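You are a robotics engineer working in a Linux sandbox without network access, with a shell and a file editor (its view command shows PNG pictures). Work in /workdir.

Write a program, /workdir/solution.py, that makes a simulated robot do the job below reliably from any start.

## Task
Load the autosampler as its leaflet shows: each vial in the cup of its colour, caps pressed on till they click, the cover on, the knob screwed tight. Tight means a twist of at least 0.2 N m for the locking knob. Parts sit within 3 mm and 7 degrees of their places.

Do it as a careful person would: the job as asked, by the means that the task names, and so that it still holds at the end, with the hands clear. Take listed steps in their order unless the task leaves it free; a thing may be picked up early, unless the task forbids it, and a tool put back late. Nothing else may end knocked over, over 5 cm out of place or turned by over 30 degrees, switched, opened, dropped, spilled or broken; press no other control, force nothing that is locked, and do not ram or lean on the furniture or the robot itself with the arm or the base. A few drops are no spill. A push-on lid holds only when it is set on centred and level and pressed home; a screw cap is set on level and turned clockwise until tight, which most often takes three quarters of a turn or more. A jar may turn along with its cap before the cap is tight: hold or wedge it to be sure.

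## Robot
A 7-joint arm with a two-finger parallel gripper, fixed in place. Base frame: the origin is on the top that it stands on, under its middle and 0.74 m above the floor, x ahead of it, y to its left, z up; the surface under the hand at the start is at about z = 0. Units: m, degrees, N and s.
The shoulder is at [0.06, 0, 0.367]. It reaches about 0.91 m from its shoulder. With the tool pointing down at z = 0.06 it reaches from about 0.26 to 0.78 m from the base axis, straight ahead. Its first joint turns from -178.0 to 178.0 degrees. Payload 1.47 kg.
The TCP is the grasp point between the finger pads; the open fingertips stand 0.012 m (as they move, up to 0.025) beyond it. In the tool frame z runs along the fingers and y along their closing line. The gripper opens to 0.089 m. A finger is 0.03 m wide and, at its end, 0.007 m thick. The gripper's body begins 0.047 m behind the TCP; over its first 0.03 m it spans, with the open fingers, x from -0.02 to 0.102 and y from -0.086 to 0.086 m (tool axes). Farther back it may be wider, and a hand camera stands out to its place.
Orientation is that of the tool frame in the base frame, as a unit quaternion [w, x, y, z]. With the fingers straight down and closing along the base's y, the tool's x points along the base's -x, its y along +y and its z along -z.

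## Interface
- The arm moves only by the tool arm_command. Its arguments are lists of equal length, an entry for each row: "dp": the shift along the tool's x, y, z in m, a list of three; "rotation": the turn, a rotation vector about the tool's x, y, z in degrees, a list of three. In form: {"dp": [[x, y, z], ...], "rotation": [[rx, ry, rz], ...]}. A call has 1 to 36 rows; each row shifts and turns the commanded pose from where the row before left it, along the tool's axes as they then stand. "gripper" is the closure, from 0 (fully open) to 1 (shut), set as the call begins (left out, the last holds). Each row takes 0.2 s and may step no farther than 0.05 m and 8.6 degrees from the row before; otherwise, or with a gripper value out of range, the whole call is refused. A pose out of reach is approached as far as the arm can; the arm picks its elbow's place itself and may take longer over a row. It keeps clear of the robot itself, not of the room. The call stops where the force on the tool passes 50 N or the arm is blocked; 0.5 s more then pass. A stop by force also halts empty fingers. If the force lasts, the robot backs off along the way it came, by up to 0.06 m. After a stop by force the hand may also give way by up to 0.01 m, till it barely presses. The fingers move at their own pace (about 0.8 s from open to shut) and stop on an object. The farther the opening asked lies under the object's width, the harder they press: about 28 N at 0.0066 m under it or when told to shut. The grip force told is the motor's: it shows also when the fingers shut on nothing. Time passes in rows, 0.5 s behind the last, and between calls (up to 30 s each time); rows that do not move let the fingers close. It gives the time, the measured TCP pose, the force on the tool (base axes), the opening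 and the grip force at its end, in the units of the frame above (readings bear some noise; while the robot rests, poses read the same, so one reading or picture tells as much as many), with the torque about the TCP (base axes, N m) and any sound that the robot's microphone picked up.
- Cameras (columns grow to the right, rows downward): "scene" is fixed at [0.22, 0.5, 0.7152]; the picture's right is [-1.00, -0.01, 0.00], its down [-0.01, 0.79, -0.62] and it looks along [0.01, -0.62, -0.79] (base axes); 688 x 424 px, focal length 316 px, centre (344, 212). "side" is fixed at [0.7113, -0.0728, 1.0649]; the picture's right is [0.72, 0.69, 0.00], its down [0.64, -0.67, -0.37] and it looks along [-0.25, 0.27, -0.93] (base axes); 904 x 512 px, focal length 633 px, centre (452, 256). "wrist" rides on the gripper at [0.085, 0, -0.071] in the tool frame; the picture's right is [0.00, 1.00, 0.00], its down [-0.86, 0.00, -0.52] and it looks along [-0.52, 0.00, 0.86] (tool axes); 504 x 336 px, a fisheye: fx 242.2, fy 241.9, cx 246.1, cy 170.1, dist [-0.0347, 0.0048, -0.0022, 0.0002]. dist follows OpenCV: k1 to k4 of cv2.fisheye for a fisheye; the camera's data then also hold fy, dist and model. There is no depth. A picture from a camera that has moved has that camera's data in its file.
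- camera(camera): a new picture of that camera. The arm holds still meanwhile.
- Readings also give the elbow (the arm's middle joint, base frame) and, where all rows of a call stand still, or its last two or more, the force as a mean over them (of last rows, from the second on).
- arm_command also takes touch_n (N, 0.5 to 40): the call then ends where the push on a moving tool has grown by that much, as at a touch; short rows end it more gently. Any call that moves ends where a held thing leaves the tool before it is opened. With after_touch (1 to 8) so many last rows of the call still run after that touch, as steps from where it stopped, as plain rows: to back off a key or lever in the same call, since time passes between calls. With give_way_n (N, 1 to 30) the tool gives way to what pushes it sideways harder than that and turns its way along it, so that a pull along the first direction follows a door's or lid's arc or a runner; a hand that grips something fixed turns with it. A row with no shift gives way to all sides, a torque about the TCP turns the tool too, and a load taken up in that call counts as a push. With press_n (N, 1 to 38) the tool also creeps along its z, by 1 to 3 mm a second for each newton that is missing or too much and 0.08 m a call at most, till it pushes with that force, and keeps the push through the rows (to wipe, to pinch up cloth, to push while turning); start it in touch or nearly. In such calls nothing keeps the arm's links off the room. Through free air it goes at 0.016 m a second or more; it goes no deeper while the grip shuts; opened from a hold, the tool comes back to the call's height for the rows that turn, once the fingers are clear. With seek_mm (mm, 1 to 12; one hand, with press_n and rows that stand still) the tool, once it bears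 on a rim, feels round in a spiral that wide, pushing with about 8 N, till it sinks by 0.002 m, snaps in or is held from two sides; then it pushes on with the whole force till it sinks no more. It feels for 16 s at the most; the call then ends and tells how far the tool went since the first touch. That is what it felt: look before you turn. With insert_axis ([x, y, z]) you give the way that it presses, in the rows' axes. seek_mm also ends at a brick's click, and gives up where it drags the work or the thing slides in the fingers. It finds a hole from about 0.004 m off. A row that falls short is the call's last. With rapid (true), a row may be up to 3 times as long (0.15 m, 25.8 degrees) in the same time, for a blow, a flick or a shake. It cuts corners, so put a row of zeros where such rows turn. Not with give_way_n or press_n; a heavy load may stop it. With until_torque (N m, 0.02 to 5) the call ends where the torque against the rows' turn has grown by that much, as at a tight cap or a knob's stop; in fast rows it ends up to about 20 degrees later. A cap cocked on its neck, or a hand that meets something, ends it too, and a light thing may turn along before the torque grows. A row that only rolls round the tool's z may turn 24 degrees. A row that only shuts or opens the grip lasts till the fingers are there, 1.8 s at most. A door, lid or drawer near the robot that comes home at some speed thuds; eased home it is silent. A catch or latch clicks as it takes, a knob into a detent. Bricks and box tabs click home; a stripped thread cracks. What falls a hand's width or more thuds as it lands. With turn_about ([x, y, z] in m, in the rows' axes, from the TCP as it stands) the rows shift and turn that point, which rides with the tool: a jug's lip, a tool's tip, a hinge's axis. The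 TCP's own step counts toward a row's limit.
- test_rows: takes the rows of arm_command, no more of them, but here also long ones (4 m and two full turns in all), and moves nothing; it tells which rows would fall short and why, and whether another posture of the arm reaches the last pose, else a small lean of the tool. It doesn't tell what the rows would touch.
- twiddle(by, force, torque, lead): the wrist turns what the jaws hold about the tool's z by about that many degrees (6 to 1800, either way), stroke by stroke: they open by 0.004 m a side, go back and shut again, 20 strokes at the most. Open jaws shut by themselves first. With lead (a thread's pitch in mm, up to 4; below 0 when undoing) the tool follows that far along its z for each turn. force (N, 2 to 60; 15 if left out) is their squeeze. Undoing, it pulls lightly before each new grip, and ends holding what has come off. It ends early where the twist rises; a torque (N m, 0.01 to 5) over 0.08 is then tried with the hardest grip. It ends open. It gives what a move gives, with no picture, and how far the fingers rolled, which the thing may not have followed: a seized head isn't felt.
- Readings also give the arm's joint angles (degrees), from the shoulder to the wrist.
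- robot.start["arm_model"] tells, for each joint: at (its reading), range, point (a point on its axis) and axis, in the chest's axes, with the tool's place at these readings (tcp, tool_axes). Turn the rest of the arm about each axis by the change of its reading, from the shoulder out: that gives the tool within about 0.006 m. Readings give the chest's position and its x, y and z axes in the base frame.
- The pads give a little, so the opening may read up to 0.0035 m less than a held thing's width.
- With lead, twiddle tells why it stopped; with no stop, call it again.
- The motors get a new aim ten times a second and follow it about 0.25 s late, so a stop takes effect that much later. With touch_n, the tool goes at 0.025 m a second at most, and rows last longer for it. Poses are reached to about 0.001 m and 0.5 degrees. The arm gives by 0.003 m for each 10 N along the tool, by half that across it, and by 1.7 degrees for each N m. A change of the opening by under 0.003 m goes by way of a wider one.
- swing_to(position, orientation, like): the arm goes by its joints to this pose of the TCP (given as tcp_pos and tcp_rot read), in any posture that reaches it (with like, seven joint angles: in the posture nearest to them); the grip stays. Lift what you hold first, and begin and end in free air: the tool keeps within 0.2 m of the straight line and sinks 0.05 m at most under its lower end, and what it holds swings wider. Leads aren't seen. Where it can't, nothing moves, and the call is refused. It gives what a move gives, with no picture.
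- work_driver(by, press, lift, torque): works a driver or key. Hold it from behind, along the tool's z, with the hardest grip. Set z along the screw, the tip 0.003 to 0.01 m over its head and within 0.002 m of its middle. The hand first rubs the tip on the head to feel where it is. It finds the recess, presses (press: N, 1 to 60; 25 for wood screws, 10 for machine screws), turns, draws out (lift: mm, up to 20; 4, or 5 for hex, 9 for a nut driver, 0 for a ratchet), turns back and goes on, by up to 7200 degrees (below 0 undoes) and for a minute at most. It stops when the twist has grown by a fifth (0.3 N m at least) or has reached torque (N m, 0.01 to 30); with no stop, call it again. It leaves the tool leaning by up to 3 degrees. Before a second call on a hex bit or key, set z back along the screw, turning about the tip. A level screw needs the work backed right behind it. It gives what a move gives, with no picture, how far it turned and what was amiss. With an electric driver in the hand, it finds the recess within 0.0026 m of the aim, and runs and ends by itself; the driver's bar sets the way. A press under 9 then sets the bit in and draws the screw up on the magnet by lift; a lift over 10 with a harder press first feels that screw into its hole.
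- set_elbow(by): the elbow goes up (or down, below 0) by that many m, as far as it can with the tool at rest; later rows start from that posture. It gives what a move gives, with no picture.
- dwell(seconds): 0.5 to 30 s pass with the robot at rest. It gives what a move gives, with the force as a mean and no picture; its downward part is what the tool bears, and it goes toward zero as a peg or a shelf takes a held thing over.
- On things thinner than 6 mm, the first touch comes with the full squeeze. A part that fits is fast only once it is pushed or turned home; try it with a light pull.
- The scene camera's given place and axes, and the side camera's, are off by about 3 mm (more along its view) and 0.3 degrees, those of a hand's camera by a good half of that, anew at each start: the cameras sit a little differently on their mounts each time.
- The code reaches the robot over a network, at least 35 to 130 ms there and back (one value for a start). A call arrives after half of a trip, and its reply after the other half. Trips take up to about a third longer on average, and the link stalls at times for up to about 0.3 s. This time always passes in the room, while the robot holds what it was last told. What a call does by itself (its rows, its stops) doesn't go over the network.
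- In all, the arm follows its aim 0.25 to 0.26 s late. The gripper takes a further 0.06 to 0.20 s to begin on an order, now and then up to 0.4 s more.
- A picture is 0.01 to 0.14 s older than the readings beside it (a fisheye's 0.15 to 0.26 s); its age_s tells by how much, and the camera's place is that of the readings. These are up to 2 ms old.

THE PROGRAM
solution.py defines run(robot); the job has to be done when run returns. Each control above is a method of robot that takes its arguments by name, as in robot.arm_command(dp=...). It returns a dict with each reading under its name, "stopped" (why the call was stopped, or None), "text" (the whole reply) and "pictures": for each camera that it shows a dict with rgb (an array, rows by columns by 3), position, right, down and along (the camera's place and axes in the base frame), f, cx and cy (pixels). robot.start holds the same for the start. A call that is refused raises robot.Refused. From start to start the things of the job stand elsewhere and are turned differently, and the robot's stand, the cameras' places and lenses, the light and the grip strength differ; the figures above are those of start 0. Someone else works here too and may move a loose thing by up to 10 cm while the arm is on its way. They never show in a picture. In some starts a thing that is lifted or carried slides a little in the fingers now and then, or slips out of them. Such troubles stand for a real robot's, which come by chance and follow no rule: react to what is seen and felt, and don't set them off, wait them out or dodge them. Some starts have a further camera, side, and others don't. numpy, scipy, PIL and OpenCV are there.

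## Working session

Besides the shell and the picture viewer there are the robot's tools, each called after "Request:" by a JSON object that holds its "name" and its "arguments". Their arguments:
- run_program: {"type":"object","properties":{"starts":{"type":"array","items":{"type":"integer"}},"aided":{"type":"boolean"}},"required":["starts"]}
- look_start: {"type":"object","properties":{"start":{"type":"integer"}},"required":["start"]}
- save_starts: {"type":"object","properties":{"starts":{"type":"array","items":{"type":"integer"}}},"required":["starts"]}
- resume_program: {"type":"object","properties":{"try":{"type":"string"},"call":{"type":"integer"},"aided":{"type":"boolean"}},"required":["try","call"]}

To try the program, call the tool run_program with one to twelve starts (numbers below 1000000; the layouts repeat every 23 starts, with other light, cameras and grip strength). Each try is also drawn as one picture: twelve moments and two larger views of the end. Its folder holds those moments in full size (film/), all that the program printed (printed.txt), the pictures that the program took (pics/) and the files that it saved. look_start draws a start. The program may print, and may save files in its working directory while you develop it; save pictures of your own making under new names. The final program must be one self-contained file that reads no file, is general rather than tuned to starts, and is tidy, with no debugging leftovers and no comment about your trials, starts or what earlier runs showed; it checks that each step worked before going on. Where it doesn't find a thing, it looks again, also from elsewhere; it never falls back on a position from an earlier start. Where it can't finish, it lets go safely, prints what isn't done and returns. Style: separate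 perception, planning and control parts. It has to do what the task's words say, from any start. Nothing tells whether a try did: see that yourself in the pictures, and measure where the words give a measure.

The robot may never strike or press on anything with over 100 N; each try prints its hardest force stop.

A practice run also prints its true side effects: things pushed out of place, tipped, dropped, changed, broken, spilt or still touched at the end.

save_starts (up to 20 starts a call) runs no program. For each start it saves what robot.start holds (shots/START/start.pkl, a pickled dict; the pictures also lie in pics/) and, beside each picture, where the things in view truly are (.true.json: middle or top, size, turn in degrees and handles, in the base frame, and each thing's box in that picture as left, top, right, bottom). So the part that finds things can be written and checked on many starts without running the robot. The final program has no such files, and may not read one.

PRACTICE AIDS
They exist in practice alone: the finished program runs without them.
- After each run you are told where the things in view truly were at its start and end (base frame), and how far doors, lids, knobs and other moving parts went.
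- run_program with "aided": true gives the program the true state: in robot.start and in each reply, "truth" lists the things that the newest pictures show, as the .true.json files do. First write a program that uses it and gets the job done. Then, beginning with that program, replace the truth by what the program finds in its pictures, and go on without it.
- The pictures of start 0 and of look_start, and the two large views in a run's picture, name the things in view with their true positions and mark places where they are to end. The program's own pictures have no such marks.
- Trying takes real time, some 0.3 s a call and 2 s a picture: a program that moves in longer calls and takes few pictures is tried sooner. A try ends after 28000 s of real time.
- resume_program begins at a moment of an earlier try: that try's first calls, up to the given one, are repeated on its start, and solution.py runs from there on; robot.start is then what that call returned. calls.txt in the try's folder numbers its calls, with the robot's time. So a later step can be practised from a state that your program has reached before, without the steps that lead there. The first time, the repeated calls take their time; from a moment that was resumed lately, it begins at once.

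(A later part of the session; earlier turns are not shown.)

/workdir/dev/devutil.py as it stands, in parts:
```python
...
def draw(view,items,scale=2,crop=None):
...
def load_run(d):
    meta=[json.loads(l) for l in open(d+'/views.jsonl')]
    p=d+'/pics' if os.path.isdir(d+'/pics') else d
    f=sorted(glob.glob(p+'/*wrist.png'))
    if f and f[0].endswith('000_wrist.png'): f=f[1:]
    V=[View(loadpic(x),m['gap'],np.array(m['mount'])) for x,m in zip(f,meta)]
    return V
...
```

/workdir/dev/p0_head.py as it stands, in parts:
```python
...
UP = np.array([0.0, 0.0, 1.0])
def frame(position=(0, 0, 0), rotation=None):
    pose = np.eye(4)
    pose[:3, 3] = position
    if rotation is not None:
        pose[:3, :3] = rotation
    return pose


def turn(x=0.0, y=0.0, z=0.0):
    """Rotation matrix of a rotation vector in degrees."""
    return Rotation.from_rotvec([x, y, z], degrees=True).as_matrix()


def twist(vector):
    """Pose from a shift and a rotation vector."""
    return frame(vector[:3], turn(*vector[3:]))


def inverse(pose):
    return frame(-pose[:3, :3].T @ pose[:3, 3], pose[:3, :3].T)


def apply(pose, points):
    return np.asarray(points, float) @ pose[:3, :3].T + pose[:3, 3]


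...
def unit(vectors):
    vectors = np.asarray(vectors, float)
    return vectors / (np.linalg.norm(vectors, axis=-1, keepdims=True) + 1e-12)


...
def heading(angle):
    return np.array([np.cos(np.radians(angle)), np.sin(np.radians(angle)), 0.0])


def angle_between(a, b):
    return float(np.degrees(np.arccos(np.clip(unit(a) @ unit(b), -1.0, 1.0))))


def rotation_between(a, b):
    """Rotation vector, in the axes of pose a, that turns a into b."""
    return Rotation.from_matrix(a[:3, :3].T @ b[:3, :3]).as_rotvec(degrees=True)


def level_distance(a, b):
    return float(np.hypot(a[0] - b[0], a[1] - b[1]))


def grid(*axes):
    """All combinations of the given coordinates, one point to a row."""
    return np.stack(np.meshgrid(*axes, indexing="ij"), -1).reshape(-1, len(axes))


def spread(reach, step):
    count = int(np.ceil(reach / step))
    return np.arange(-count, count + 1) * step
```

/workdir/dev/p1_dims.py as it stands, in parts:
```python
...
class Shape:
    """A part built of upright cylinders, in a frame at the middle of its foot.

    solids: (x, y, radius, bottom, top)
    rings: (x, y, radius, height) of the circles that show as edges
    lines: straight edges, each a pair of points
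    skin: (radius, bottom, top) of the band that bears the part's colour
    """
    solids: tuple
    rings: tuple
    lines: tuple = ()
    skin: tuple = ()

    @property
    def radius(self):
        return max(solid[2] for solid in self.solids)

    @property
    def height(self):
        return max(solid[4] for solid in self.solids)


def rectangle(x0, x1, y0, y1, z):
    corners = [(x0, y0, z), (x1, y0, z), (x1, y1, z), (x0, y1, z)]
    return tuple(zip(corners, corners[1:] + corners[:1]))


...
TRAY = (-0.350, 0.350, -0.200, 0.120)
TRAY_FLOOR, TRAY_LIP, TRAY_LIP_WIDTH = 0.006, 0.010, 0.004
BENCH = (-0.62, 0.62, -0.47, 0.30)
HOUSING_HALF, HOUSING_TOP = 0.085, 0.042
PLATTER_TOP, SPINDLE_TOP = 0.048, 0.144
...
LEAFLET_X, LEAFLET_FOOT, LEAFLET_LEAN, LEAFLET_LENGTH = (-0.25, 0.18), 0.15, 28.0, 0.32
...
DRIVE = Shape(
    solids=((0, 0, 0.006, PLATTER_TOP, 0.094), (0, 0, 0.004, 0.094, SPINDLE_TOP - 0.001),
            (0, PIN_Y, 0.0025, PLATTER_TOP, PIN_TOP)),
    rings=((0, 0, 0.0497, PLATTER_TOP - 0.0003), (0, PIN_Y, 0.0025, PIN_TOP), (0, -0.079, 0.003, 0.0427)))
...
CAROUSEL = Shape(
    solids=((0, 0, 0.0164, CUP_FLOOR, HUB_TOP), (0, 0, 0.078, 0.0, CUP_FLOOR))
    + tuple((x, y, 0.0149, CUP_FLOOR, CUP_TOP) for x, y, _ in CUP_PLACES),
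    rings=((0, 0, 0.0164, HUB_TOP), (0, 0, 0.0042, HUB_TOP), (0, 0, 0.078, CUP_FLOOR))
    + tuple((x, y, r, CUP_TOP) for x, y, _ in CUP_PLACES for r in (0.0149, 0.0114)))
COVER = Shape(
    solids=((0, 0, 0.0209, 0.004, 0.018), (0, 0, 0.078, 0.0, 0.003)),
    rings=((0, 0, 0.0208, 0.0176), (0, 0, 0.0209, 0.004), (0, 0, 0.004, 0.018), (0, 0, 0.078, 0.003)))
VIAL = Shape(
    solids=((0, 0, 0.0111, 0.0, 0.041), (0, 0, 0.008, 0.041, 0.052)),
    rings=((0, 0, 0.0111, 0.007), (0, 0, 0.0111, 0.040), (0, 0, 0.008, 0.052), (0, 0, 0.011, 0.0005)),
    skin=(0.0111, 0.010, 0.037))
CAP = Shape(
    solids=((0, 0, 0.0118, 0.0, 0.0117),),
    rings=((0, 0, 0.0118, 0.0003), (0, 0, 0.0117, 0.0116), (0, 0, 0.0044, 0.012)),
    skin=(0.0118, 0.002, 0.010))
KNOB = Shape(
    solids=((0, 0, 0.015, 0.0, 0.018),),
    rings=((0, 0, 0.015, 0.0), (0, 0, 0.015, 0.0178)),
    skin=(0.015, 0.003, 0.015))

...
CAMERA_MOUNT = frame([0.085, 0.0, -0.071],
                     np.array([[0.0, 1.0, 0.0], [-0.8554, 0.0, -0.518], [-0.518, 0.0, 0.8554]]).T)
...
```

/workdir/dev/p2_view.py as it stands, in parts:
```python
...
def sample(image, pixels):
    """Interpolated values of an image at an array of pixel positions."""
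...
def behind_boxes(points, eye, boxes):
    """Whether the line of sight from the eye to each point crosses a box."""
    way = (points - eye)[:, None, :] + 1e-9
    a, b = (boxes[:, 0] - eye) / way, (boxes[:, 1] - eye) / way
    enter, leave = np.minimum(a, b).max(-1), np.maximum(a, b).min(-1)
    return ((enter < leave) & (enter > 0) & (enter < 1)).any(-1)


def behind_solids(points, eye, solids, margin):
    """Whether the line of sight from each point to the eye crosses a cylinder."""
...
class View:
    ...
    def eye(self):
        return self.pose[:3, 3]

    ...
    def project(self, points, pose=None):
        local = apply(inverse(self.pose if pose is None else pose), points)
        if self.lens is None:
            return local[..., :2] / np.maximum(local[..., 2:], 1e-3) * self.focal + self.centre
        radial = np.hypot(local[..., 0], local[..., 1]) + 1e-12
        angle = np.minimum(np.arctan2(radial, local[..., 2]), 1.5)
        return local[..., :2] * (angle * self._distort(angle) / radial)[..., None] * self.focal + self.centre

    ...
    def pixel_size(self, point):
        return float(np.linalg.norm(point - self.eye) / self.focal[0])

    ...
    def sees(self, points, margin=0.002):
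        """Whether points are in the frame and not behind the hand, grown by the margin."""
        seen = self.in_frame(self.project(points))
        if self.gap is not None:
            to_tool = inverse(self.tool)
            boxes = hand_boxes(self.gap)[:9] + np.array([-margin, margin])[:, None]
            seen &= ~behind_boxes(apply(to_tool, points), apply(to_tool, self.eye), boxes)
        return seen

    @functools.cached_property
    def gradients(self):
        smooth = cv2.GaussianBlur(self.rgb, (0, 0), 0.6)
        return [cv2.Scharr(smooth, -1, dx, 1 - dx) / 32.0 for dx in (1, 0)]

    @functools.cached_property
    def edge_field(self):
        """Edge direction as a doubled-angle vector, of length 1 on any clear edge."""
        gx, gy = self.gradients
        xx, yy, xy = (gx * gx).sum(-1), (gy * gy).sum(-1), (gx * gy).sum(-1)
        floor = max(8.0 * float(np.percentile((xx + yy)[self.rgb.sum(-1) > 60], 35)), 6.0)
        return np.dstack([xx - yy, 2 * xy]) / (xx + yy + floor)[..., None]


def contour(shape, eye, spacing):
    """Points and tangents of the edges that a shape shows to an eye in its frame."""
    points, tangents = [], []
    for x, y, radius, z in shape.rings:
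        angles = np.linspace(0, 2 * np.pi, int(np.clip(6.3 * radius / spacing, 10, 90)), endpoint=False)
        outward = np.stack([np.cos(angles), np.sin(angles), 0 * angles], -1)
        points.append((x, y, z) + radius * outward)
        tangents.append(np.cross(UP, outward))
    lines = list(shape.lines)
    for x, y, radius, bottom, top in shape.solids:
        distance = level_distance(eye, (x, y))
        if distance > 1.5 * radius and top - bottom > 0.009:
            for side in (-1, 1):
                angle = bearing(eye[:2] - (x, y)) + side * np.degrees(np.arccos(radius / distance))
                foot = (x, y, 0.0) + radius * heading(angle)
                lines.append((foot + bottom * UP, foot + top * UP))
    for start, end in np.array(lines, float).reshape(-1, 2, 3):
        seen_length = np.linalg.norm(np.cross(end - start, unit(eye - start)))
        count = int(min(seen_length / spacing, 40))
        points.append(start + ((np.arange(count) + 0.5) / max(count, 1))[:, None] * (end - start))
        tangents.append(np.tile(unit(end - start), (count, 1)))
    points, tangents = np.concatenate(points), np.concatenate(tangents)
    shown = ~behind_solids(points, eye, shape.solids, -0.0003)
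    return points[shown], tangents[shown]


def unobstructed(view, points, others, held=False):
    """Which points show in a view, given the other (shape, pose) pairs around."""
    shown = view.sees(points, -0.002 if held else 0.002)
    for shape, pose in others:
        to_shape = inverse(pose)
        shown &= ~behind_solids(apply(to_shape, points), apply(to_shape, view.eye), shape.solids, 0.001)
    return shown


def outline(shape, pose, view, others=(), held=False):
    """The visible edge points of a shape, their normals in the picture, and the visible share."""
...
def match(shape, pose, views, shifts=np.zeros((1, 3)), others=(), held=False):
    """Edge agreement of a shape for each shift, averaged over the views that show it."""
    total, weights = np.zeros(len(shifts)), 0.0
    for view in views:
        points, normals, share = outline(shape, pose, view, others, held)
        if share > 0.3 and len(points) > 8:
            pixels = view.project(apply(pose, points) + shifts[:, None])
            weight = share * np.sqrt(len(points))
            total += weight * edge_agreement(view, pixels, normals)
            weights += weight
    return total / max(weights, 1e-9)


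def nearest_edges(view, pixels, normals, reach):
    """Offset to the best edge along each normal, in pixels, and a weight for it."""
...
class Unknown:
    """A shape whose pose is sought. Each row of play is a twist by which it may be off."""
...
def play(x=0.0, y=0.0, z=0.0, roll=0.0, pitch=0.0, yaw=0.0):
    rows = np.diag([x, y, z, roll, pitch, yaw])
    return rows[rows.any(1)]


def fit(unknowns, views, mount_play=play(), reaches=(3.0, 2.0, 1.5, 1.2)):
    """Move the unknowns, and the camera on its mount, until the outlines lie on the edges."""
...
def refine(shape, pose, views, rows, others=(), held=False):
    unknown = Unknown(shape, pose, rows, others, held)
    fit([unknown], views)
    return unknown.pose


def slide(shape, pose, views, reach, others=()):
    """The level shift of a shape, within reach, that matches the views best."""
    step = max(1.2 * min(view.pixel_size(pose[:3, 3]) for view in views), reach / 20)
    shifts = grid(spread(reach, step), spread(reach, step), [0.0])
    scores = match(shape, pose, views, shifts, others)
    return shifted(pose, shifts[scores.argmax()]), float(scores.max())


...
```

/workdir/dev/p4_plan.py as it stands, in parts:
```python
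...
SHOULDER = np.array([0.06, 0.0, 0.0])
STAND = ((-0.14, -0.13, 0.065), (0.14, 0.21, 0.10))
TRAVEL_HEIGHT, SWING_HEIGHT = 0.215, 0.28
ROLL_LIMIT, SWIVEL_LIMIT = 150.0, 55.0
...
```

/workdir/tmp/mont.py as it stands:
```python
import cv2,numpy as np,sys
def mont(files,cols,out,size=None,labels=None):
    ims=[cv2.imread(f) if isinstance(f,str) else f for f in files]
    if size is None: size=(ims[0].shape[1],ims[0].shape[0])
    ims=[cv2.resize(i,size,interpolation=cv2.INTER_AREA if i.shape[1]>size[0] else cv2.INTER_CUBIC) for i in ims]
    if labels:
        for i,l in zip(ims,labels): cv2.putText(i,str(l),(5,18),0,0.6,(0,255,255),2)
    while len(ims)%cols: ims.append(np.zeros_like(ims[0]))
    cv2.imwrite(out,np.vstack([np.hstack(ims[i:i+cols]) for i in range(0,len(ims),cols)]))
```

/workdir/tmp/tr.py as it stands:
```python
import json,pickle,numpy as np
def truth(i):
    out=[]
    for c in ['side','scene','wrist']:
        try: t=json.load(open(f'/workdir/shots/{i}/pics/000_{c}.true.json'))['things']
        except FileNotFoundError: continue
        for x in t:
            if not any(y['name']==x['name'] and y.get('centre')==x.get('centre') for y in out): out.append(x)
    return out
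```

View /workdir/tmp/m1.png

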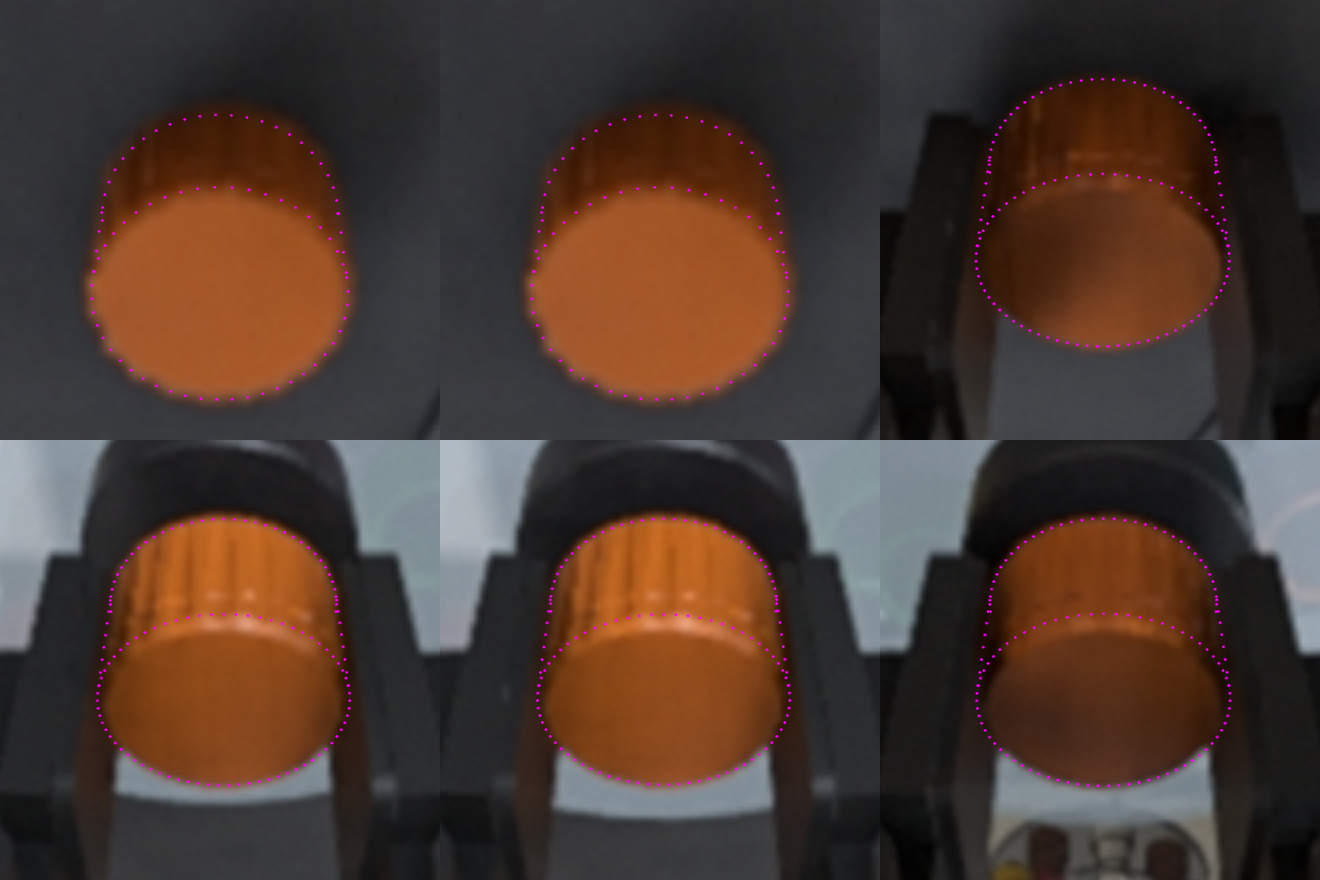

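```bash
cd /workdir; python3 - <<'E'
s=open('dev/p1_dims.py').read()
s=s.replace('''    skin: (radius, bottom, top) of the band that bears the part's colour
    """''','''    skin: (radius, height, facing up) of the circles on which its colour is read
    boxes: pairs of opposite corners, for a fixture that is not round
    """''').replace("    skin: tuple = ()\n","    skin: tuple = ()\n    boxes: tuple = ()\n")
s=s.replace("skin=(0.0111, 0.010, 0.037))","skin=tuple((0.0111, z, False) for z in (0.012, 0.020, 0.028, 0.036)))")
s=s.replace("skin=(0.0118, 0.002, 0.010))","skin=((0.0118, 0.006, False), (0.008, 0.0117, True)))")
s=s.replace("""    solids=((0, 0, 0.015, 0.0, 0.018),),
    rings=((0, 0, 0.015, 0.0), (0, 0, 0.015, 0.0178)),
    skin=(0.015, 0.003, 0.015))""","""    solids=((0, 0, 0.015, 0.0, 0.020),),
    rings=((0, 0, 0.015, 0.0), (0, 0, 0.0145, 0.020)),
    skin=((0.015, 0.010, False), (0.008, 0.020, True)))
HOUSING = Shape(solids=((0, 0, 0.050, HOUSING_TOP, PLATTER_TOP),), rings=(),
                boxes=(((-HOUSING_HALF, -HOUSING_HALF, 0.0), (HOUSING_HALF, HOUSING_HALF, HOUSING_TOP)),))
STAND = Shape(solids=((0, 0, 0.115, 0.0, 0.065), (0.06, 0, 0.06, 0.1, 0.5)), rings=(),
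              boxes=(((-0.14, -0.13, 0.065), (0.14, 0.21, 0.10)),))""")
open('dev/p1_dims.py','w').write(s)
s=open('dev/p2_view.py').read()
s=s.replace('''        to_shape = inverse(pose)
        shown &= ~behind_solids(apply(to_shape, points), apply(to_shape, view.eye), shape.solids, 0.001)
''','''        local, eye = apply(inverse(pose), points), apply(inverse(pose), view.eye)
        shown &= ~behind_solids(local, eye, shape.solids, 0.001)
        if shape.boxes:
            shown &= ~behind_boxes(local, eye, np.array(shape.boxes))
''')
s=s.replace('''

def contour(shape''','''
    @functools.cached_property
    def clutter(self):
        """How much edge of all directions lies round each pixel: high at small things, low along lines."""
        length = cv2.GaussianBlur(np.linalg.norm(self.edge_field, axis=-1), (0, 0), 6.0)
        return length - np.linalg.norm(cv2.GaussianBlur(self.edge_field, (0, 0), 6.0), axis=-1)


def contour(shape''',1)
open('dev/p2_view.py','w').write(s)
s=open('dev/p4_plan.py').read()
s=s.replace("STAND = ((-0.14, -0.13, 0.065), (0.14, 0.21, 0.10))\n","").replace("*STAND)","*STAND.boxes[0])")
open('dev/p4_plan.py','w').write(s)
E
cat > tmp/c3.py <<'E'
exec(open('/workdir/dev/devutil.py').read())
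cal=pickle.load(open('tmp/cal.pkl','rb'))
ims=[]
for i in (0,1,6,12,14,18):
    V=load_run(f'data/s{i}'); st,M=cal[i]
    for v in V: v.pose=v.given@M
    xs,ys=np.arange(-0.55,0.6,0.004),np.arange(-0.47,0.2,0.004)
    pts=apply(st,grid(xs,ys,[0.015])); tot=np.zeros(len(pts)); W=np.zeros(len(pts))
    t=time.time()
    for v in V:
        d=np.linalg.norm(pts-v.eye,axis=1); k=np.flatnonzero(d<0.45)
        k=k[unobstructed(v,pts[k],[(HOUSING,st),(STAND,np.eye(4))])]
        w=d[k]**-3; tot[k]+=w*sample(v.clutter,v.project(pts[k])); W[k]+=w
    m=(tot/np.maximum(W,1e-9)).reshape(len(xs),len(ys)); print(time.time()-t)
    im=cv2.applyColorMap(np.clip(m.T[::-1]*600,0,255).astype(np.uint8),cv2.COLORMAP_JET); im=cv2.resize(im,None,fx=2.5,fy=2.5)
    vals=[]
    for x in truth(i):
        p=apply(inverse(st),x['centre']); cv2.circle(im,(int((p[0]-xs[0])/0.004*2.5),int((ys[-1]-p[1])/0.004*2.5)),3,(255,255,255),1)
        vals.append(round(m[int(round((p[0]-xs[0])/.004)),int(round((p[1]-ys[0])/.004))],2))
    print(i,np.array(vals)); ims.append(im)
mont(ims,2,'tmp/m1.png')
E
python3 tmp/c3.py
```

```text
0.81522536277771
0 [0.38 0.56 0.49 0.54 0.57 0.64 0.64 0.62 0.6  0.32 0.71 0.68 0.69 0.68 0.65 0.67]
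0.7363014221191406
1 [0.31 0.66 0.59 0.58 0.64 0.71 0.54 0.64 0.64 0.34 0.68 0.67 0.68 0.66 0.66 0.66]
0.7233827114105225
6 [0.29 0.59 0.26 0.51 0.57 0.68 0.66 0.55 0.54 0.32 0.67 0.69 0.7  0.69 0.72 0.69]
0.7424612045288086
12 [0.34 0.59 0.64 0.57 0.51 0.59 0.6  0.57 0.66 0.31 0.72 0.67 0.65 0.7  0.78 0.65]
0.7889001369476318
14 [0.4  0.62 0.52 0.54 0.57 0.67 0.55 0.69 0.54 0.34 0.65 0.71 0.71 0.72 0.71 0.76]
0.817939281463623
18 [0.26 0.51 0.55 0.63 0.6  0.61 0.58 0.73 0.44 0.31 0.67 0.67 0.66 0.66 0.67 0.69]
```

View /workdir/tmp/m1.png

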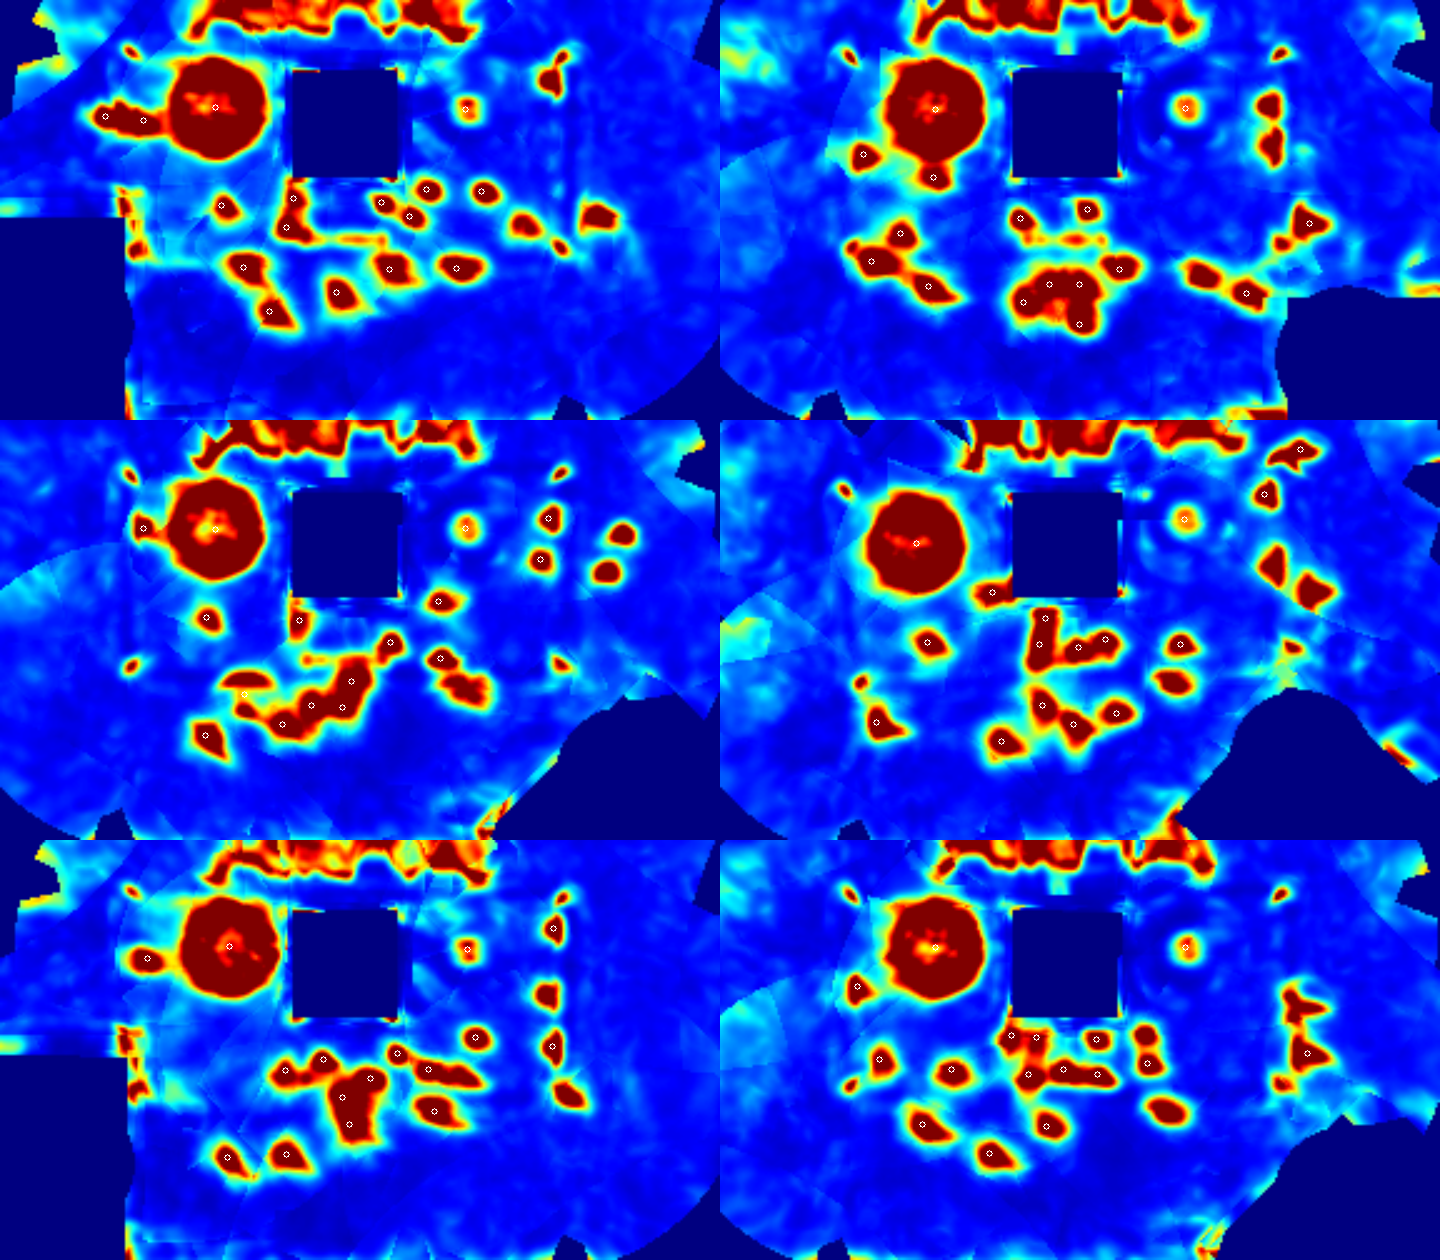

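```bash
cd /workdir; python3 - <<'E'
s=open('dev/p2_view.py').read()
s=s.replace('''            pixels = view.project(apply(pose, points) + shifts[:, None])
''','''            probes = view.project(apply(pose, points) + 0.001 * np.eye(4, 3, -1)[:, None])
            pixels = probes[0] + np.tensordot(shifts / 0.001, probes[1:] - probes[0], 1)
''')
open('dev/p2_view.py','w').write(s)
E
cat > dev/p3_parts.py <<'E'
# =============================================================================
# Perception: finding the parts
# =============================================================================

SHAPES = {"carousel": CAROUSEL, "cover": COVER, "vial": VIAL, "cap": CAP, "knob": KNOB}


@dataclass(eq=False)
class Part:
    kind: str
    pose: np.ndarray
    score: float = 1.0
    colour: str = ""

    @property
    def shape(self):
        return SHAPES[self.kind]

    @property
    def middle(self):
        return apply(self.pose, self.shape.height / 2 * UP)

    @property
    def lean(self):
        return angle_between(self.pose[:3, 2], UP)


def floor_under(station, points):
    """Height of what a thing stands on: the bench, the tray or the housing."""
    x, y, _ = apply(inverse(station), points).T
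    on_tray = (x > TRAY[0]) & (x < TRAY[1]) & (y > TRAY[2]) & (y < TRAY[3])
    return np.select([np.maximum(abs(x), abs(y)) < HOUSING_HALF, on_tray], [HOUSING_TOP, TRAY_FLOOR], 0.0)


def resting(shape, spot, lean=0.0, yaw=0.0):
    """Pose of a shape over a spot on the floor: upright (0), on its side (90) or upside down (180)."""
    rise = shape.radius if lean == 90.0 else shape.height / 2
    return frame(spot + rise * UP, turn(z=yaw) @ turn(y=lean)) @ frame(-shape.height / 2 * UP)


def nearest_views(views, point, count=5):
    showing = [view for view in views if view.sees(point[None])[0]]
    return sorted(showing, key=lambda view: view.pixel_size(point))[:count]


def busy_spots(views, station, others, middle, reach):
    """Spots on the floor, about 18 mm apart, where the pictures show something."""
    points = middle * (1, 1, 0) + grid(spread(reach, 0.004), spread(reach, 0.004), [0.0])
    x, y, _ = apply(inverse(station), points).T
    free = (x > BENCH[0]) & (x < BENCH[1]) & (y > BENCH[2]) & (y < BENCH[3])
    free &= (y < LEAFLET_FOOT) | (x < LEAFLET_X[0]) | (x > LEAFLET_X[1])
    points = points[free & (np.linalg.norm((points - middle)[:, :2], axis=1) < reach)]
    points[:, 2] = floor_under(station, points)
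    probes, total, weights = points + 0.012 * UP, np.zeros(len(points)), np.zeros(len(points))
    for view in views:
        distance = np.linalg.norm(probes - view.eye, axis=1)
        near = np.flatnonzero(distance < 0.5)
        near = near[unobstructed(view, probes[near], others)]
        total[near] += sample(view.clutter, view.project(probes[near])) / distance[near] ** 3
        weights[near] += 1.0 / distance[near] ** 3
    clutter, spots = total / np.maximum(weights, 1e-9), []
    while len(points) and clutter.max() > 0.22:
        spots.append(points[clutter.argmax()])
        clutter[np.linalg.norm((points - spots[-1])[:, :2], axis=1) < 0.016] = 0.0
    return spots


def try_at(kind, spot, views, station, others, lean=0.0, yaws=(0.0,), reach=0.012):
    """The best fit of a part that rests near a spot."""
    shape, views = SHAPES[kind], nearest_views(views, spot + 0.012 * UP)
    if not views:
        return Part(kind, frame(spot), 0.0)
    pose, score = max((slide(shape, resting(shape, spot, lean, yaw), views, reach, others) for yaw in yaws),
                      key=lambda found: found[1])
    part = Part(kind, pose, score)
    rise = floor_under(station, part.middle) - spot[2]
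    if abs(rise) > 0.001 and reach > 0.008:
        spot = part.middle * (1, 1, 0) + (spot[2] + rise) * UP
        return try_at(kind, spot, views, station, others, lean, yaws, 0.008)
    return part


def colour_samples(part, views, others):
    """Colours of the points of a part's skin that face the cameras."""
    outward = np.array([heading(angle) for angle in range(0, 360, 15)])
    points = np.concatenate([radius * outward + z * UP for radius, z, _ in part.shape.skin])
    normals = np.concatenate([np.tile(UP, (24, 1)) if up else outward for _, _, up in part.shape.skin])
    points, normals = apply(part.pose, points), normals @ part.pose[:3, :3].T
    colours = []
    for view in nearest_views(views, part.middle):
        shown = ((unit(view.eye - points) * normals).sum(1) > 0.3) & unobstructed(view, points, others)
        colours.append(sample(view.rgb, view.project(points[shown])) / view.white)
    return np.concatenate(colours) if colours else np.zeros((0, 3))


E
python3 - <<'E'
s=open('/workdir/dev/p2_view.py').read()
s=s.replace('''    @functools.cached_property
    def gradients''','''    @functools.cached_property
    def white(self):
        """The colour of the light, from the pale and nearly grey pixels."""
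        colours = self.rgb[::4, ::4].reshape(-1, 3)
        brightness = colours.mean(1)
        grey = colours[np.ptp(colours, axis=1) <= np.maximum(0.3 * brightness, 8.0)]
        return np.median(grey[grey.mean(1) >= np.percentile(grey.mean(1), 80)], 0) + 1.0

    @functools.cached_property
    def gradients''')
open('/workdir/dev/p2_view.py','w').write(s)
E
cat > tmp/c4.py <<'E'
exec(open('/workdir/dev/devutil.py').read())
cal=pickle.load(open('tmp/cal.pkl','rb'))
def one(i):
    V=load_run(f'data/s{i}'); st,M=cal[i]
    for v in V: v.pose=v.given@M
    T=truth(i); t=time.time()
    fixed=[(HOUSING,st),(STAND,np.eye(4))]
    big=[]
    for x in T:
        if 'carousel' in x['name']:
            s=CAROUSEL if x['name']=='vial carousel' else COVER
            p=frame(x['centre'][:2]+[0.006],turn(z=x['yaw'])); big.append((s,refine(s,p,nearest_views(V,p[:3,3]),play(.002,.002,yaw=2),fixed)))
    others=fixed+big
    spots=busy_spots(V,st,others,st[:3,3],0.65); t1=time.time()-t
    C=[try_at(k,s,V,st,others) for s in spots for k in ('vial','cap','knob')]
    C=[c for c in C if c.score>0.2]
    for c in C:
        w=nearest_views(V,c.middle); c.pose=refine(c.shape,c.pose,w,play(.002,.002),others); c.score=match(c.shape,c.pose,w,others=others)[0]
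        c.rgb=colour_samples(c,V,others)
    C.sort(key=lambda c:-c.score); K=[]
    for c in C:
        if not any(k.kind==c.kind and level_distance(k.middle,c.middle)<0.02 for k in K): K.append(c)
    print(i,len(spots),round(t1,1),round(time.time()-t,1),len(K),flush=True)
    return [(c.kind,c.pose,c.score,c.rgb) for c in K],[p for _,p in big]
import multiprocessing as mp
cv2.setNumThreads(1)
with mp.Pool(2) as p: R=p.map(one,range(23))
pickle.dump(R,open('tmp/cand.pkl','wb'))
E
export OMP_NUM_THREADS=1 OPENBLAS_NUM_THREADS=1; time python3 tmp/c4.py
```

```text
3 335 2.5 27.8 106
0 372 2.6 29.3 108
4 342 2.2 26.5 101
1 366 2.4 29.0 105
5 320 2.2 27.5 103
2 359 2.3 29.9 118
6 318 2.3 28.2 110
9 327 2.2 26.3 93
7 367 2.3 28.8 120
10 318 2.0 25.1 95
8 367 2.2 26.4 100
11 317 2.0 25.8 110
12 376 2.1 27.9 117
15 347 2.1 28.6 109
16 354 2.3 28.5 109
13 369 2.4 29.9 111
17 341 2.2 27.9 102
14 359 2.3 29.3 118
18 330 2.2 29.2 103
21 355 2.2 29.8 110
19 342 2.2 26.4 117
22 342 2.2 27.3 110
20 369 2.2 23.7 111
real	5m31.328s
user	10m28.154s
sys	0m3.244s
```

```bash
cd /workdir; cat > tmp/c5.py <<'E'
exec(open('/workdir/dev/devutil.py').read())
import colorsys
cal=pickle.load(open('tmp/cal.pkl','rb')); R=pickle.load(open('tmp/cand.pkl','rb'))
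def hsv(c):
    if len(c)==0: return (0,0,0)
    h,s,v=colorsys.rgb_to_hsv(*np.median(c,0)); return (int(h*360),round(float(s),2),round(float(v),2))
for i in range(23):
    C,big=R[i]; T=truth(i); st=cal[i][0]
    C=[c for c in C if all(level_distance(c[1][:3,3],b[:3,3])>0.085 for b in big)]
    K=[]
    for c in C:
        if not any(level_distance(k[1][:3,3],c[1][:3,3])<0.022 for k in K): K.append(c)
    s=''
    for k in K[:21]:
        m=[x for x in T if level_distance(x['centre'],k[1][:3,3])<0.004 and (k[0] in x['name'])]
        s+=' %s%s%.2f'%(k[0][0],'*' if m else '',k[2])
    miss=[x['name'][:5] for x in T if 'carousel' not in x['name'] and not any(level_distance(x['centre'],k[1][:3,3])<0.004 and k[0] in x['name'] for k in K)]
    print(i,s.replace('0.','.'),miss)
E
python3 tmp/c5.py
```

```text
0  k.93 c*.86 c*.85 c*.84 c*.82 c.81 c*.77 c.76 c*.73 v*.61 v*.61 v*.60 v*.57 v*.55 v*.55 v*.48 v*.38 k.30 v.22 k.20 k.20 []
1  c*.90 c*.89 c*.85 c.84 k.83 c*.81 c.77 v*.76 v*.75 v*.73 v*.72 c*.66 v*.63 v*.62 c*.62 v*.56 v*.56 c.21 c.21 k.21 k.20 []
2  k.87 c*.87 c.86 c*.83 c.82 c*.81 v*.79 c*.76 c*.74 v*.74 c*.72 v*.69 v*.62 v*.57 v*.53 v*.51 v*.48 k.28 c.26 v.25 c.25 []
3  k.87 c*.86 c.84 c*.82 c.78 c*.78 c*.76 c*.75 c*.70 v*.66 v*.66 v*.66 v*.64 v*.61 v*.59 v*.58 v*.55 c.29 k.27 k.25 k.25 []
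4  k.90 c*.87 c*.85 c*.85 c.84 c.83 c*.83 v*.78 c*.77 v*.75 v*.75 c*.69 v*.65 v*.62 v*.54 k.51 v*.49 v*.37 k.25 k.22 k.21 []
5  c*.85 c*.84 k.83 c.82 c.81 c*.80 c*.78 c*.77 c*.74 v*.71 v*.65 v*.61 v*.59 v*.58 v*.57 v*.51 v*.48 c.31 k.26 c.25 k.24 []
6  k.87 c*.83 c*.81 c*.81 c*.77 c.76 c*.76 c*.73 v*.70 c.70 v*.63 v*.57 v*.55 v*.52 v*.48 v*.35 k.34 c.34 k.29 c.24 c.23 ['stand']
7  k.86 c*.81 v*.77 c*.77 c*.75 c*.74 c.74 c.74 c*.73 c*.73 v*.68 v*.67 v*.63 v*.57 v*.56 v*.56 v*.51 v.34 k.29 k.28 c.26 []
8  c.93 k.84 c*.82 c*.82 c.75 c*.72 c*.71 v*.71 c*.70 v*.63 c*.61 v*.59 v*.56 v*.56 v*.53 v*.53 v*.52 c.29 k.29 k.28 k.22 []
9  c*.92 k.86 c*.86 c*.83 c*.83 c.80 c.78 c*.77 c*.72 v*.63 v*.63 v*.61 v*.57 v*.56 v*.55 v*.52 v*.44 c.20 v.19 c.00 []
10  c*.89 k.87 c*.86 c*.85 c*.85 c.84 c.83 c*.82 c*.78 v*.69 v*.67 v*.66 v*.61 v*.61 v*.53 v*.53 v*.49 c.20 k.20 k.20 c.19 []
11  c*.87 c*.83 c*.82 c.81 c.80 c*.79 c*.79 k.79 v*.74 c*.71 v*.65 v*.65 v*.64 v*.64 v*.59 v*.58 v*.44 k.28 k.28 k.24 c.24 []
12  c.83 c*.81 k.81 c*.80 c*.79 c*.79 c*.78 v*.75 v*.75 c*.73 c.72 v*.70 v*.63 v*.61 v*.56 v*.54 v*.49 k.30 v.27 c.26 k.26 []
13  c*.88 c*.84 k.82 c.81 c*.80 c*.80 c.79 c*.79 c*.74 v*.74 v*.56 v*.55 v*.55 v*.51 v*.49 v*.48 v*.37 k.30 k.29 k.25 k.23 []
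14  k.91 c*.87 c*.87 c*.85 c*.84 c*.83 c.78 c*.71 c.68 v*.60 v*.58 v*.54 v*.54 v*.53 v*.53 v*.52 v*.47 v.28 k.24 k.23 v.22 []
15  k.85 c.83 c.82 c*.80 c*.80 c*.79 c*.76 v*.74 c*.72 v*.72 c*.72 v*.70 v*.63 v*.60 v.59 v*.56 v*.54 v*.53 k.30 k.28 c.28 []
16  c*.89 c*.87 c*.85 k.85 c.85 c*.83 c*.77 c.75 v*.75 v*.74 v*.70 v*.67 c*.65 v*.58 v*.58 v*.56 v*.54 k.53 k.30 k.29 k.23 []
17  k.89 c*.83 c.83 c*.79 c*.78 v*.78 v*.77 c*.77 c*.76 c.73 v*.61 v*.59 c*.59 v*.57 v*.53 v*.52 v*.49 c.23 c.22 c.22 k.21 []
18  c*.86 c*.84 c*.83 c*.82 c.82 c.82 c*.78 c*.75 k.74 v*.67 v*.62 v*.61 v*.58 v*.55 v*.54 v*.53 v*.50 c.26 v.24 c.23 k.23 []
19  k.86 c*.85 c*.82 c*.82 c*.81 c.81 c*.76 c*.74 v*.71 c.67 v*.58 k.56 v*.52 v*.51 v*.51 v*.50 k.46 k.40 c.25 c.23 v.23 ['blank', 'autos']
20  c*.81 k.80 c.79 c*.78 c*.78 c.76 c*.73 c*.69 v*.68 v*.66 v*.64 v*.64 v*.64 c*.59 v*.54 v*.52 v*.50 k.41 c.27 c.26 c.24 []
21  k.88 c*.82 c.79 v*.75 c*.74 c.73 c*.73 v*.71 v*.70 c*.69 v*.67 c*.65 v*.64 v*.57 v*.55 v*.50 c*.42 v.36 k.30 k.27 k.25 []
22  c*.89 c*.87 c.85 k.84 c*.83 c.79 c*.78 c*.77 v*.76 c*.74 v*.71 v*.71 v*.69 v*.63 v*.63 v*.56 v*.55 k.30 c.23 v.22 k.22 []
```

```bash
cd /workdir; cat > tmp/c6.py <<'E'
exec(open('/workdir/dev/devutil.py').read())
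cal=pickle.load(open('tmp/cal.pkl','rb')); R=pickle.load(open('tmp/cand.pkl','rb'))
ims=[]
for i,kind,sc in [(15,'vial',.59),(16,'knob',.53),(4,'knob',.51),(19,'knob',.56),(21,'cap',.42),(13,'vial',.37),(6,'vial',.35),(1,'vial',.76)]:
    V=load_run(f'data/s{i}'); st,M=cal[i]
    for v in V: v.pose=v.given@M
    c=min((c for c in R[i][0] if c[0]==kind),key=lambda c:abs(c[2]-sc)); print(i,apply(inverse(st),c[1][:3,3]))
    w=nearest_views(V,c[1][:3,3]+0.02*UP)[:4]
    ims+=[draw(v,[(SHAPES[kind],c[1])],3,(c[1][:3,3]+0.02*UP,100)) for v in w]+[np.zeros((200,200,3),np.uint8)]*(4-len(w))
mont(ims,8,'tmp/m1.png')
E
python3 tmp/c6.py
```

```text
15 [ 0.418  -0.4483  0.    ]
16 [-0.1405 -0.0163  0.006 ]
4 [ 0.5715 -0.2419  0.    ]
19 [ 0.4493 -0.3449  0.    ]
21 [-0.0358 -0.1833  0.006 ]
13 [-0.1295 -0.3628  0.    ]
6 [-0.0518 -0.2587  0.    ]
1 [-0.0661 -0.286   0.    ]
```

View /workdir/tmp/m1.png

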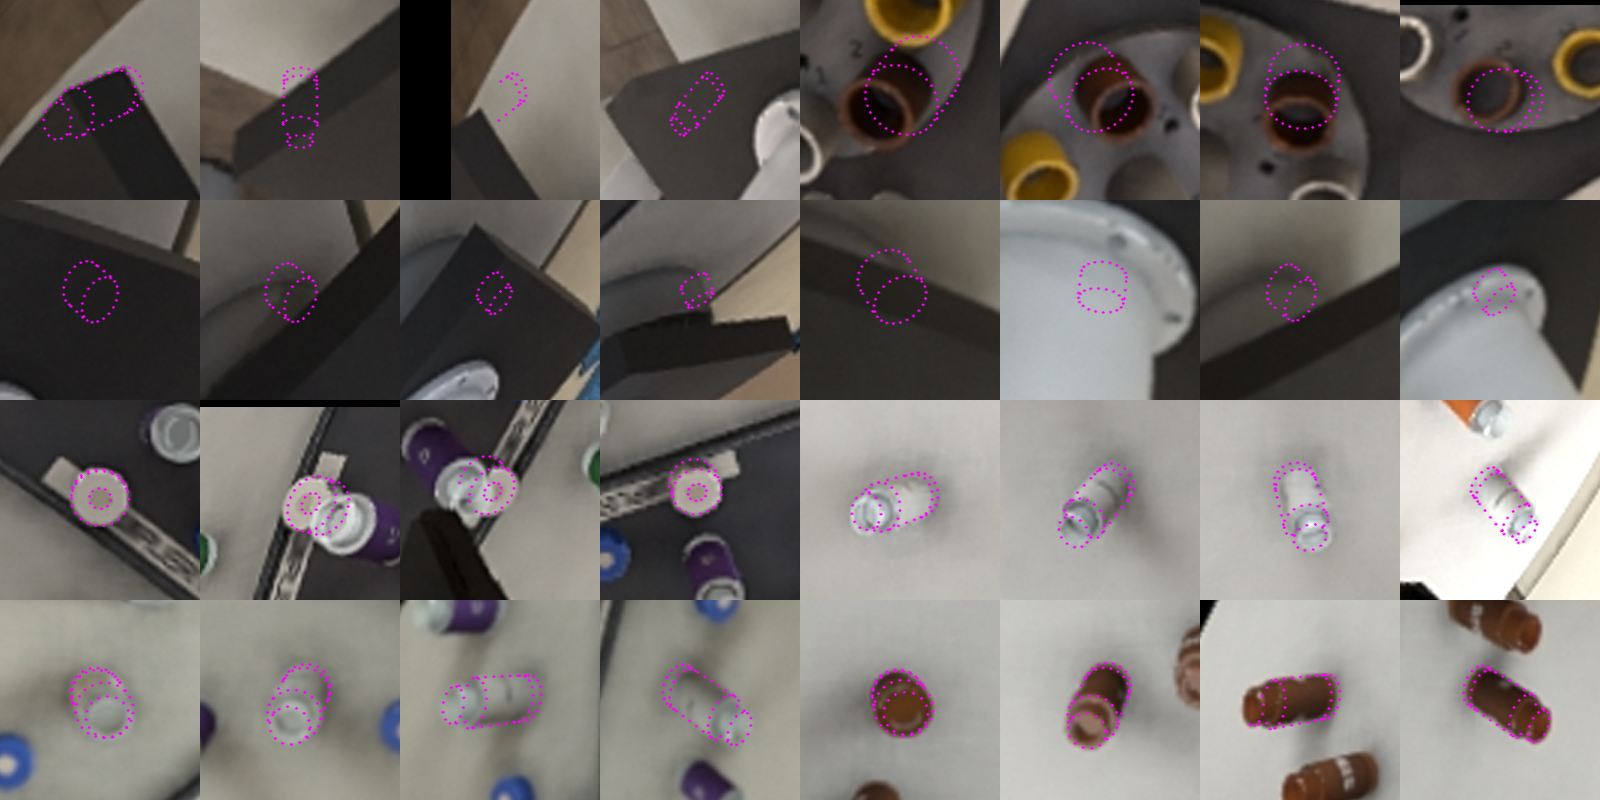

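```bash
cd /workdir; cat > tmp/c7.py <<'E'
exec(open('/workdir/dev/devutil.py').read())
from scipy.optimize import least_squares
cv2.setNumThreads(1)
cal=pickle.load(open('tmp/cal.pkl','rb')); R=pickle.load(open('tmp/cand.pkl','rb'))
S=dict(SHAPES); S['drive']=DRIVE
S['housing']=Shape((),(),rectangle(-0.083,0.083,-0.083,0.083,HOUSING_TOP))
D=[]
for i in range(23):
    if i in (12,16): continue
    V=load_run(f'data/s{i}'); st,M=cal[i]; C,big=R[i]
    C=[c for c in C if all(level_distance(c[1][:3,3],b[:3,3])>0.085 for b in big)]; K=[]
    for c in C:
        if c[2]>0.55 and c[1][0,3]**2+c[1][1,3]**2>0.2**2 and not any(level_distance(k[1][:3,3],c[1][:3,3])<0.022 for k in K): K.append(c)
    inst=[['drive',st],['carousel',big[0]],['cover',big[1]]]+[[k[0],k[1]] for k in K]
    D.append([V,M,inst])
    for v in V: v.rgb_=None; v.gradients
def ringobs(kind,j,reach):
    obs=[]; s=S[kind]; x,y,r,z=s.rings[j]
    for V,M,inst in D:
        for k,pose in inst:
            if k!=kind: continue
            for v in nearest_views(V,pose[:3,3],4):
                pts,nr,_=outline(Shape((),((x,y,r,z),)),pose,v)
                if len(pts)<3: continue
                keep=~behind_solids(pts,apply(inverse(pose),v.eye),s.solids,-0.0008); pts,nr=pts[keep],nr[keep]
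                if len(pts)<3: continue
                px=v.project(apply(pose,pts)); o,w=nearest_edges(v,px,nr,reach); u=unit((pts-(x,y,0))*(1,1,0))
                jr=((v.project(apply(pose,pts+1e-3*u))-px)*nr).sum(1); jz=((v.project(apply(pose,pts+1e-3*UP))-px)*nr).sum(1)
                obs.append(np.c_[jr,jz,o,w])
    O=np.concatenate(obs)
    a=least_squares(lambda a:(O[:,:2]@a-O[:,2])*np.sqrt(O[:,3]),[0,0],loss='cauchy',f_scale=0.3).x
    return a,np.median(abs(O[:,:2]@a-O[:,2])),O[:,3].mean()
for it in range(4):
    Ms=[]
    for d in D:
        V,M,inst=d
        for v in V: v.pose=v.given@M
        U=[Unknown(S[k],p,play(.002,.002,yaw=2)) for k,p in inst if k in('drive','carousel','cap','cover')]
        fit(U,V[:5]+V[5::2],play(.002,.002,.002,.2,.2,.2),reaches=(2,1.5))
        d[1]=inverse(V[0].given)@V[0].pose; Ms.append(np.r_[d[1][:3,3],rotation_between(np.eye(4),d[1])])
    Ms=np.array(Ms); mean=Ms.mean(0); T=Ms[:,:3]@CAMERA_MOUNT[:3,:3].T*1e3
    print('mount mean',T.mean(0),mean[3:],'sd',T.std(0),Ms[:,3:].std(0),flush=True)
    for d,m in zip(D,Ms):
        d[1]=twist(m-mean)
        for v in d[0]: v.pose=v.given@d[1]
        for x in d[2]: x[1]=refine(S[x[0]],x[1],nearest_views(d[0],x[1][:3,3]),play(.002,.002,yaw=2))
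    for kind in ('drive','carousel','cover','vial','cap','knob'):
        rings=list(S[kind].rings)
        for j in range(len(rings) if kind!='carousel' else 5):
            a,med,w=ringobs(kind,j if kind!='carousel' or j<3 else j+4,2.0)
            for jj in ([j] if kind!='carousel' or j<3 else range(j,len(rings),2)):
                x,y,r,z=rings[jj]; rings[jj]=(x,y,r+a[0]*1e-3,z+a[1]*1e-3)
            if it in(0,3): print(' ',kind,j,np.round(np.array(rings[j][2:])*1e3,2),round(med,2),round(w,2))
        S[kind]=replace(S[kind],rings=tuple(rings))
E
export OMP_NUM_THREADS=1 OPENBLAS_NUM_THREADS=1; sed -i 's/    for v in V: v.rgb_=None; v.gradients//' tmp/c7.py; time python3 tmp/c7.py
```

```text
mount mean [-0.0287  0.6246 -0.6875] [-0.0118  0.0213  0.0021] sd [1.3403 0.9184 1.6167] [0.0923 0.1208 0.1086]
  drive 0 [49.43 47.28] 0.52 0.72
  drive 1 [ 2.58 60.43] 0.96 0.69
  drive 2 [ 3.46 42.93] 0.71 0.7
  carousel 0 [16.71 65.3 ] 0.36 0.82
  carousel 1 [ 3.97 65.74] 0.29 0.9
  carousel 2 [78.19  7.23] 0.36 0.77
  carousel 3 [15.07 27.79] 0.34 0.84
  carousel 4 [11.14 27.  ] 0.32 0.87
  cover 0 [20.8 17. ] 0.34 0.77
  cover 1 [20.87  4.  ] 0.3 0.86
  cover 2 [ 3.89 18.08] 0.31 0.77
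  cover 3 [78.34  2.55] 0.3 0.8
  vial 0 [11.16  7.26] 0.43 0.74
  vial 1 [11.17 39.64] 0.39 0.75
  vial 2 [ 8.62 51.31] 0.64 0.68
  vial 3 [11.16  0.54] 0.56 0.72
  cap 0 [11.77  0.32] 0.43 0.69
  cap 1 [11.67 10.96] 0.33 0.79
  cap 2 [ 4.21 11.61] 0.28 0.85
  knob 0 [14.74 -0.1 ] 0.35 0.71
  knob 1 [14.53 18.77] 0.32 0.79
mount mean [ 0.0761  0.6226 -0.1691] [-0.0348  0.0203  0.0008] sd [1.3485 0.9043 1.6337] [0.0948 0.1235 0.1119]Traceback (most recent call last):
  File "/workdir/tmp/c7.py", line 50, in <module>
    a,med,w=ringobs(kind,j if kind!='carousel' or j<3 else j+4,2.0)
            ~~~~~~~^^^^^^^^^^^^^^^^^^^^^^^^^^^^^^^^^^^^^^^^^^^^^^^^
  File "/workdir/tmp/c7.py", line 30, in ringobs
    O=np.concatenate(obs)
ValueError: need at least one array to concatenate

real	0m48.272s
user	0m46.082s
sys	0m1.715s
```

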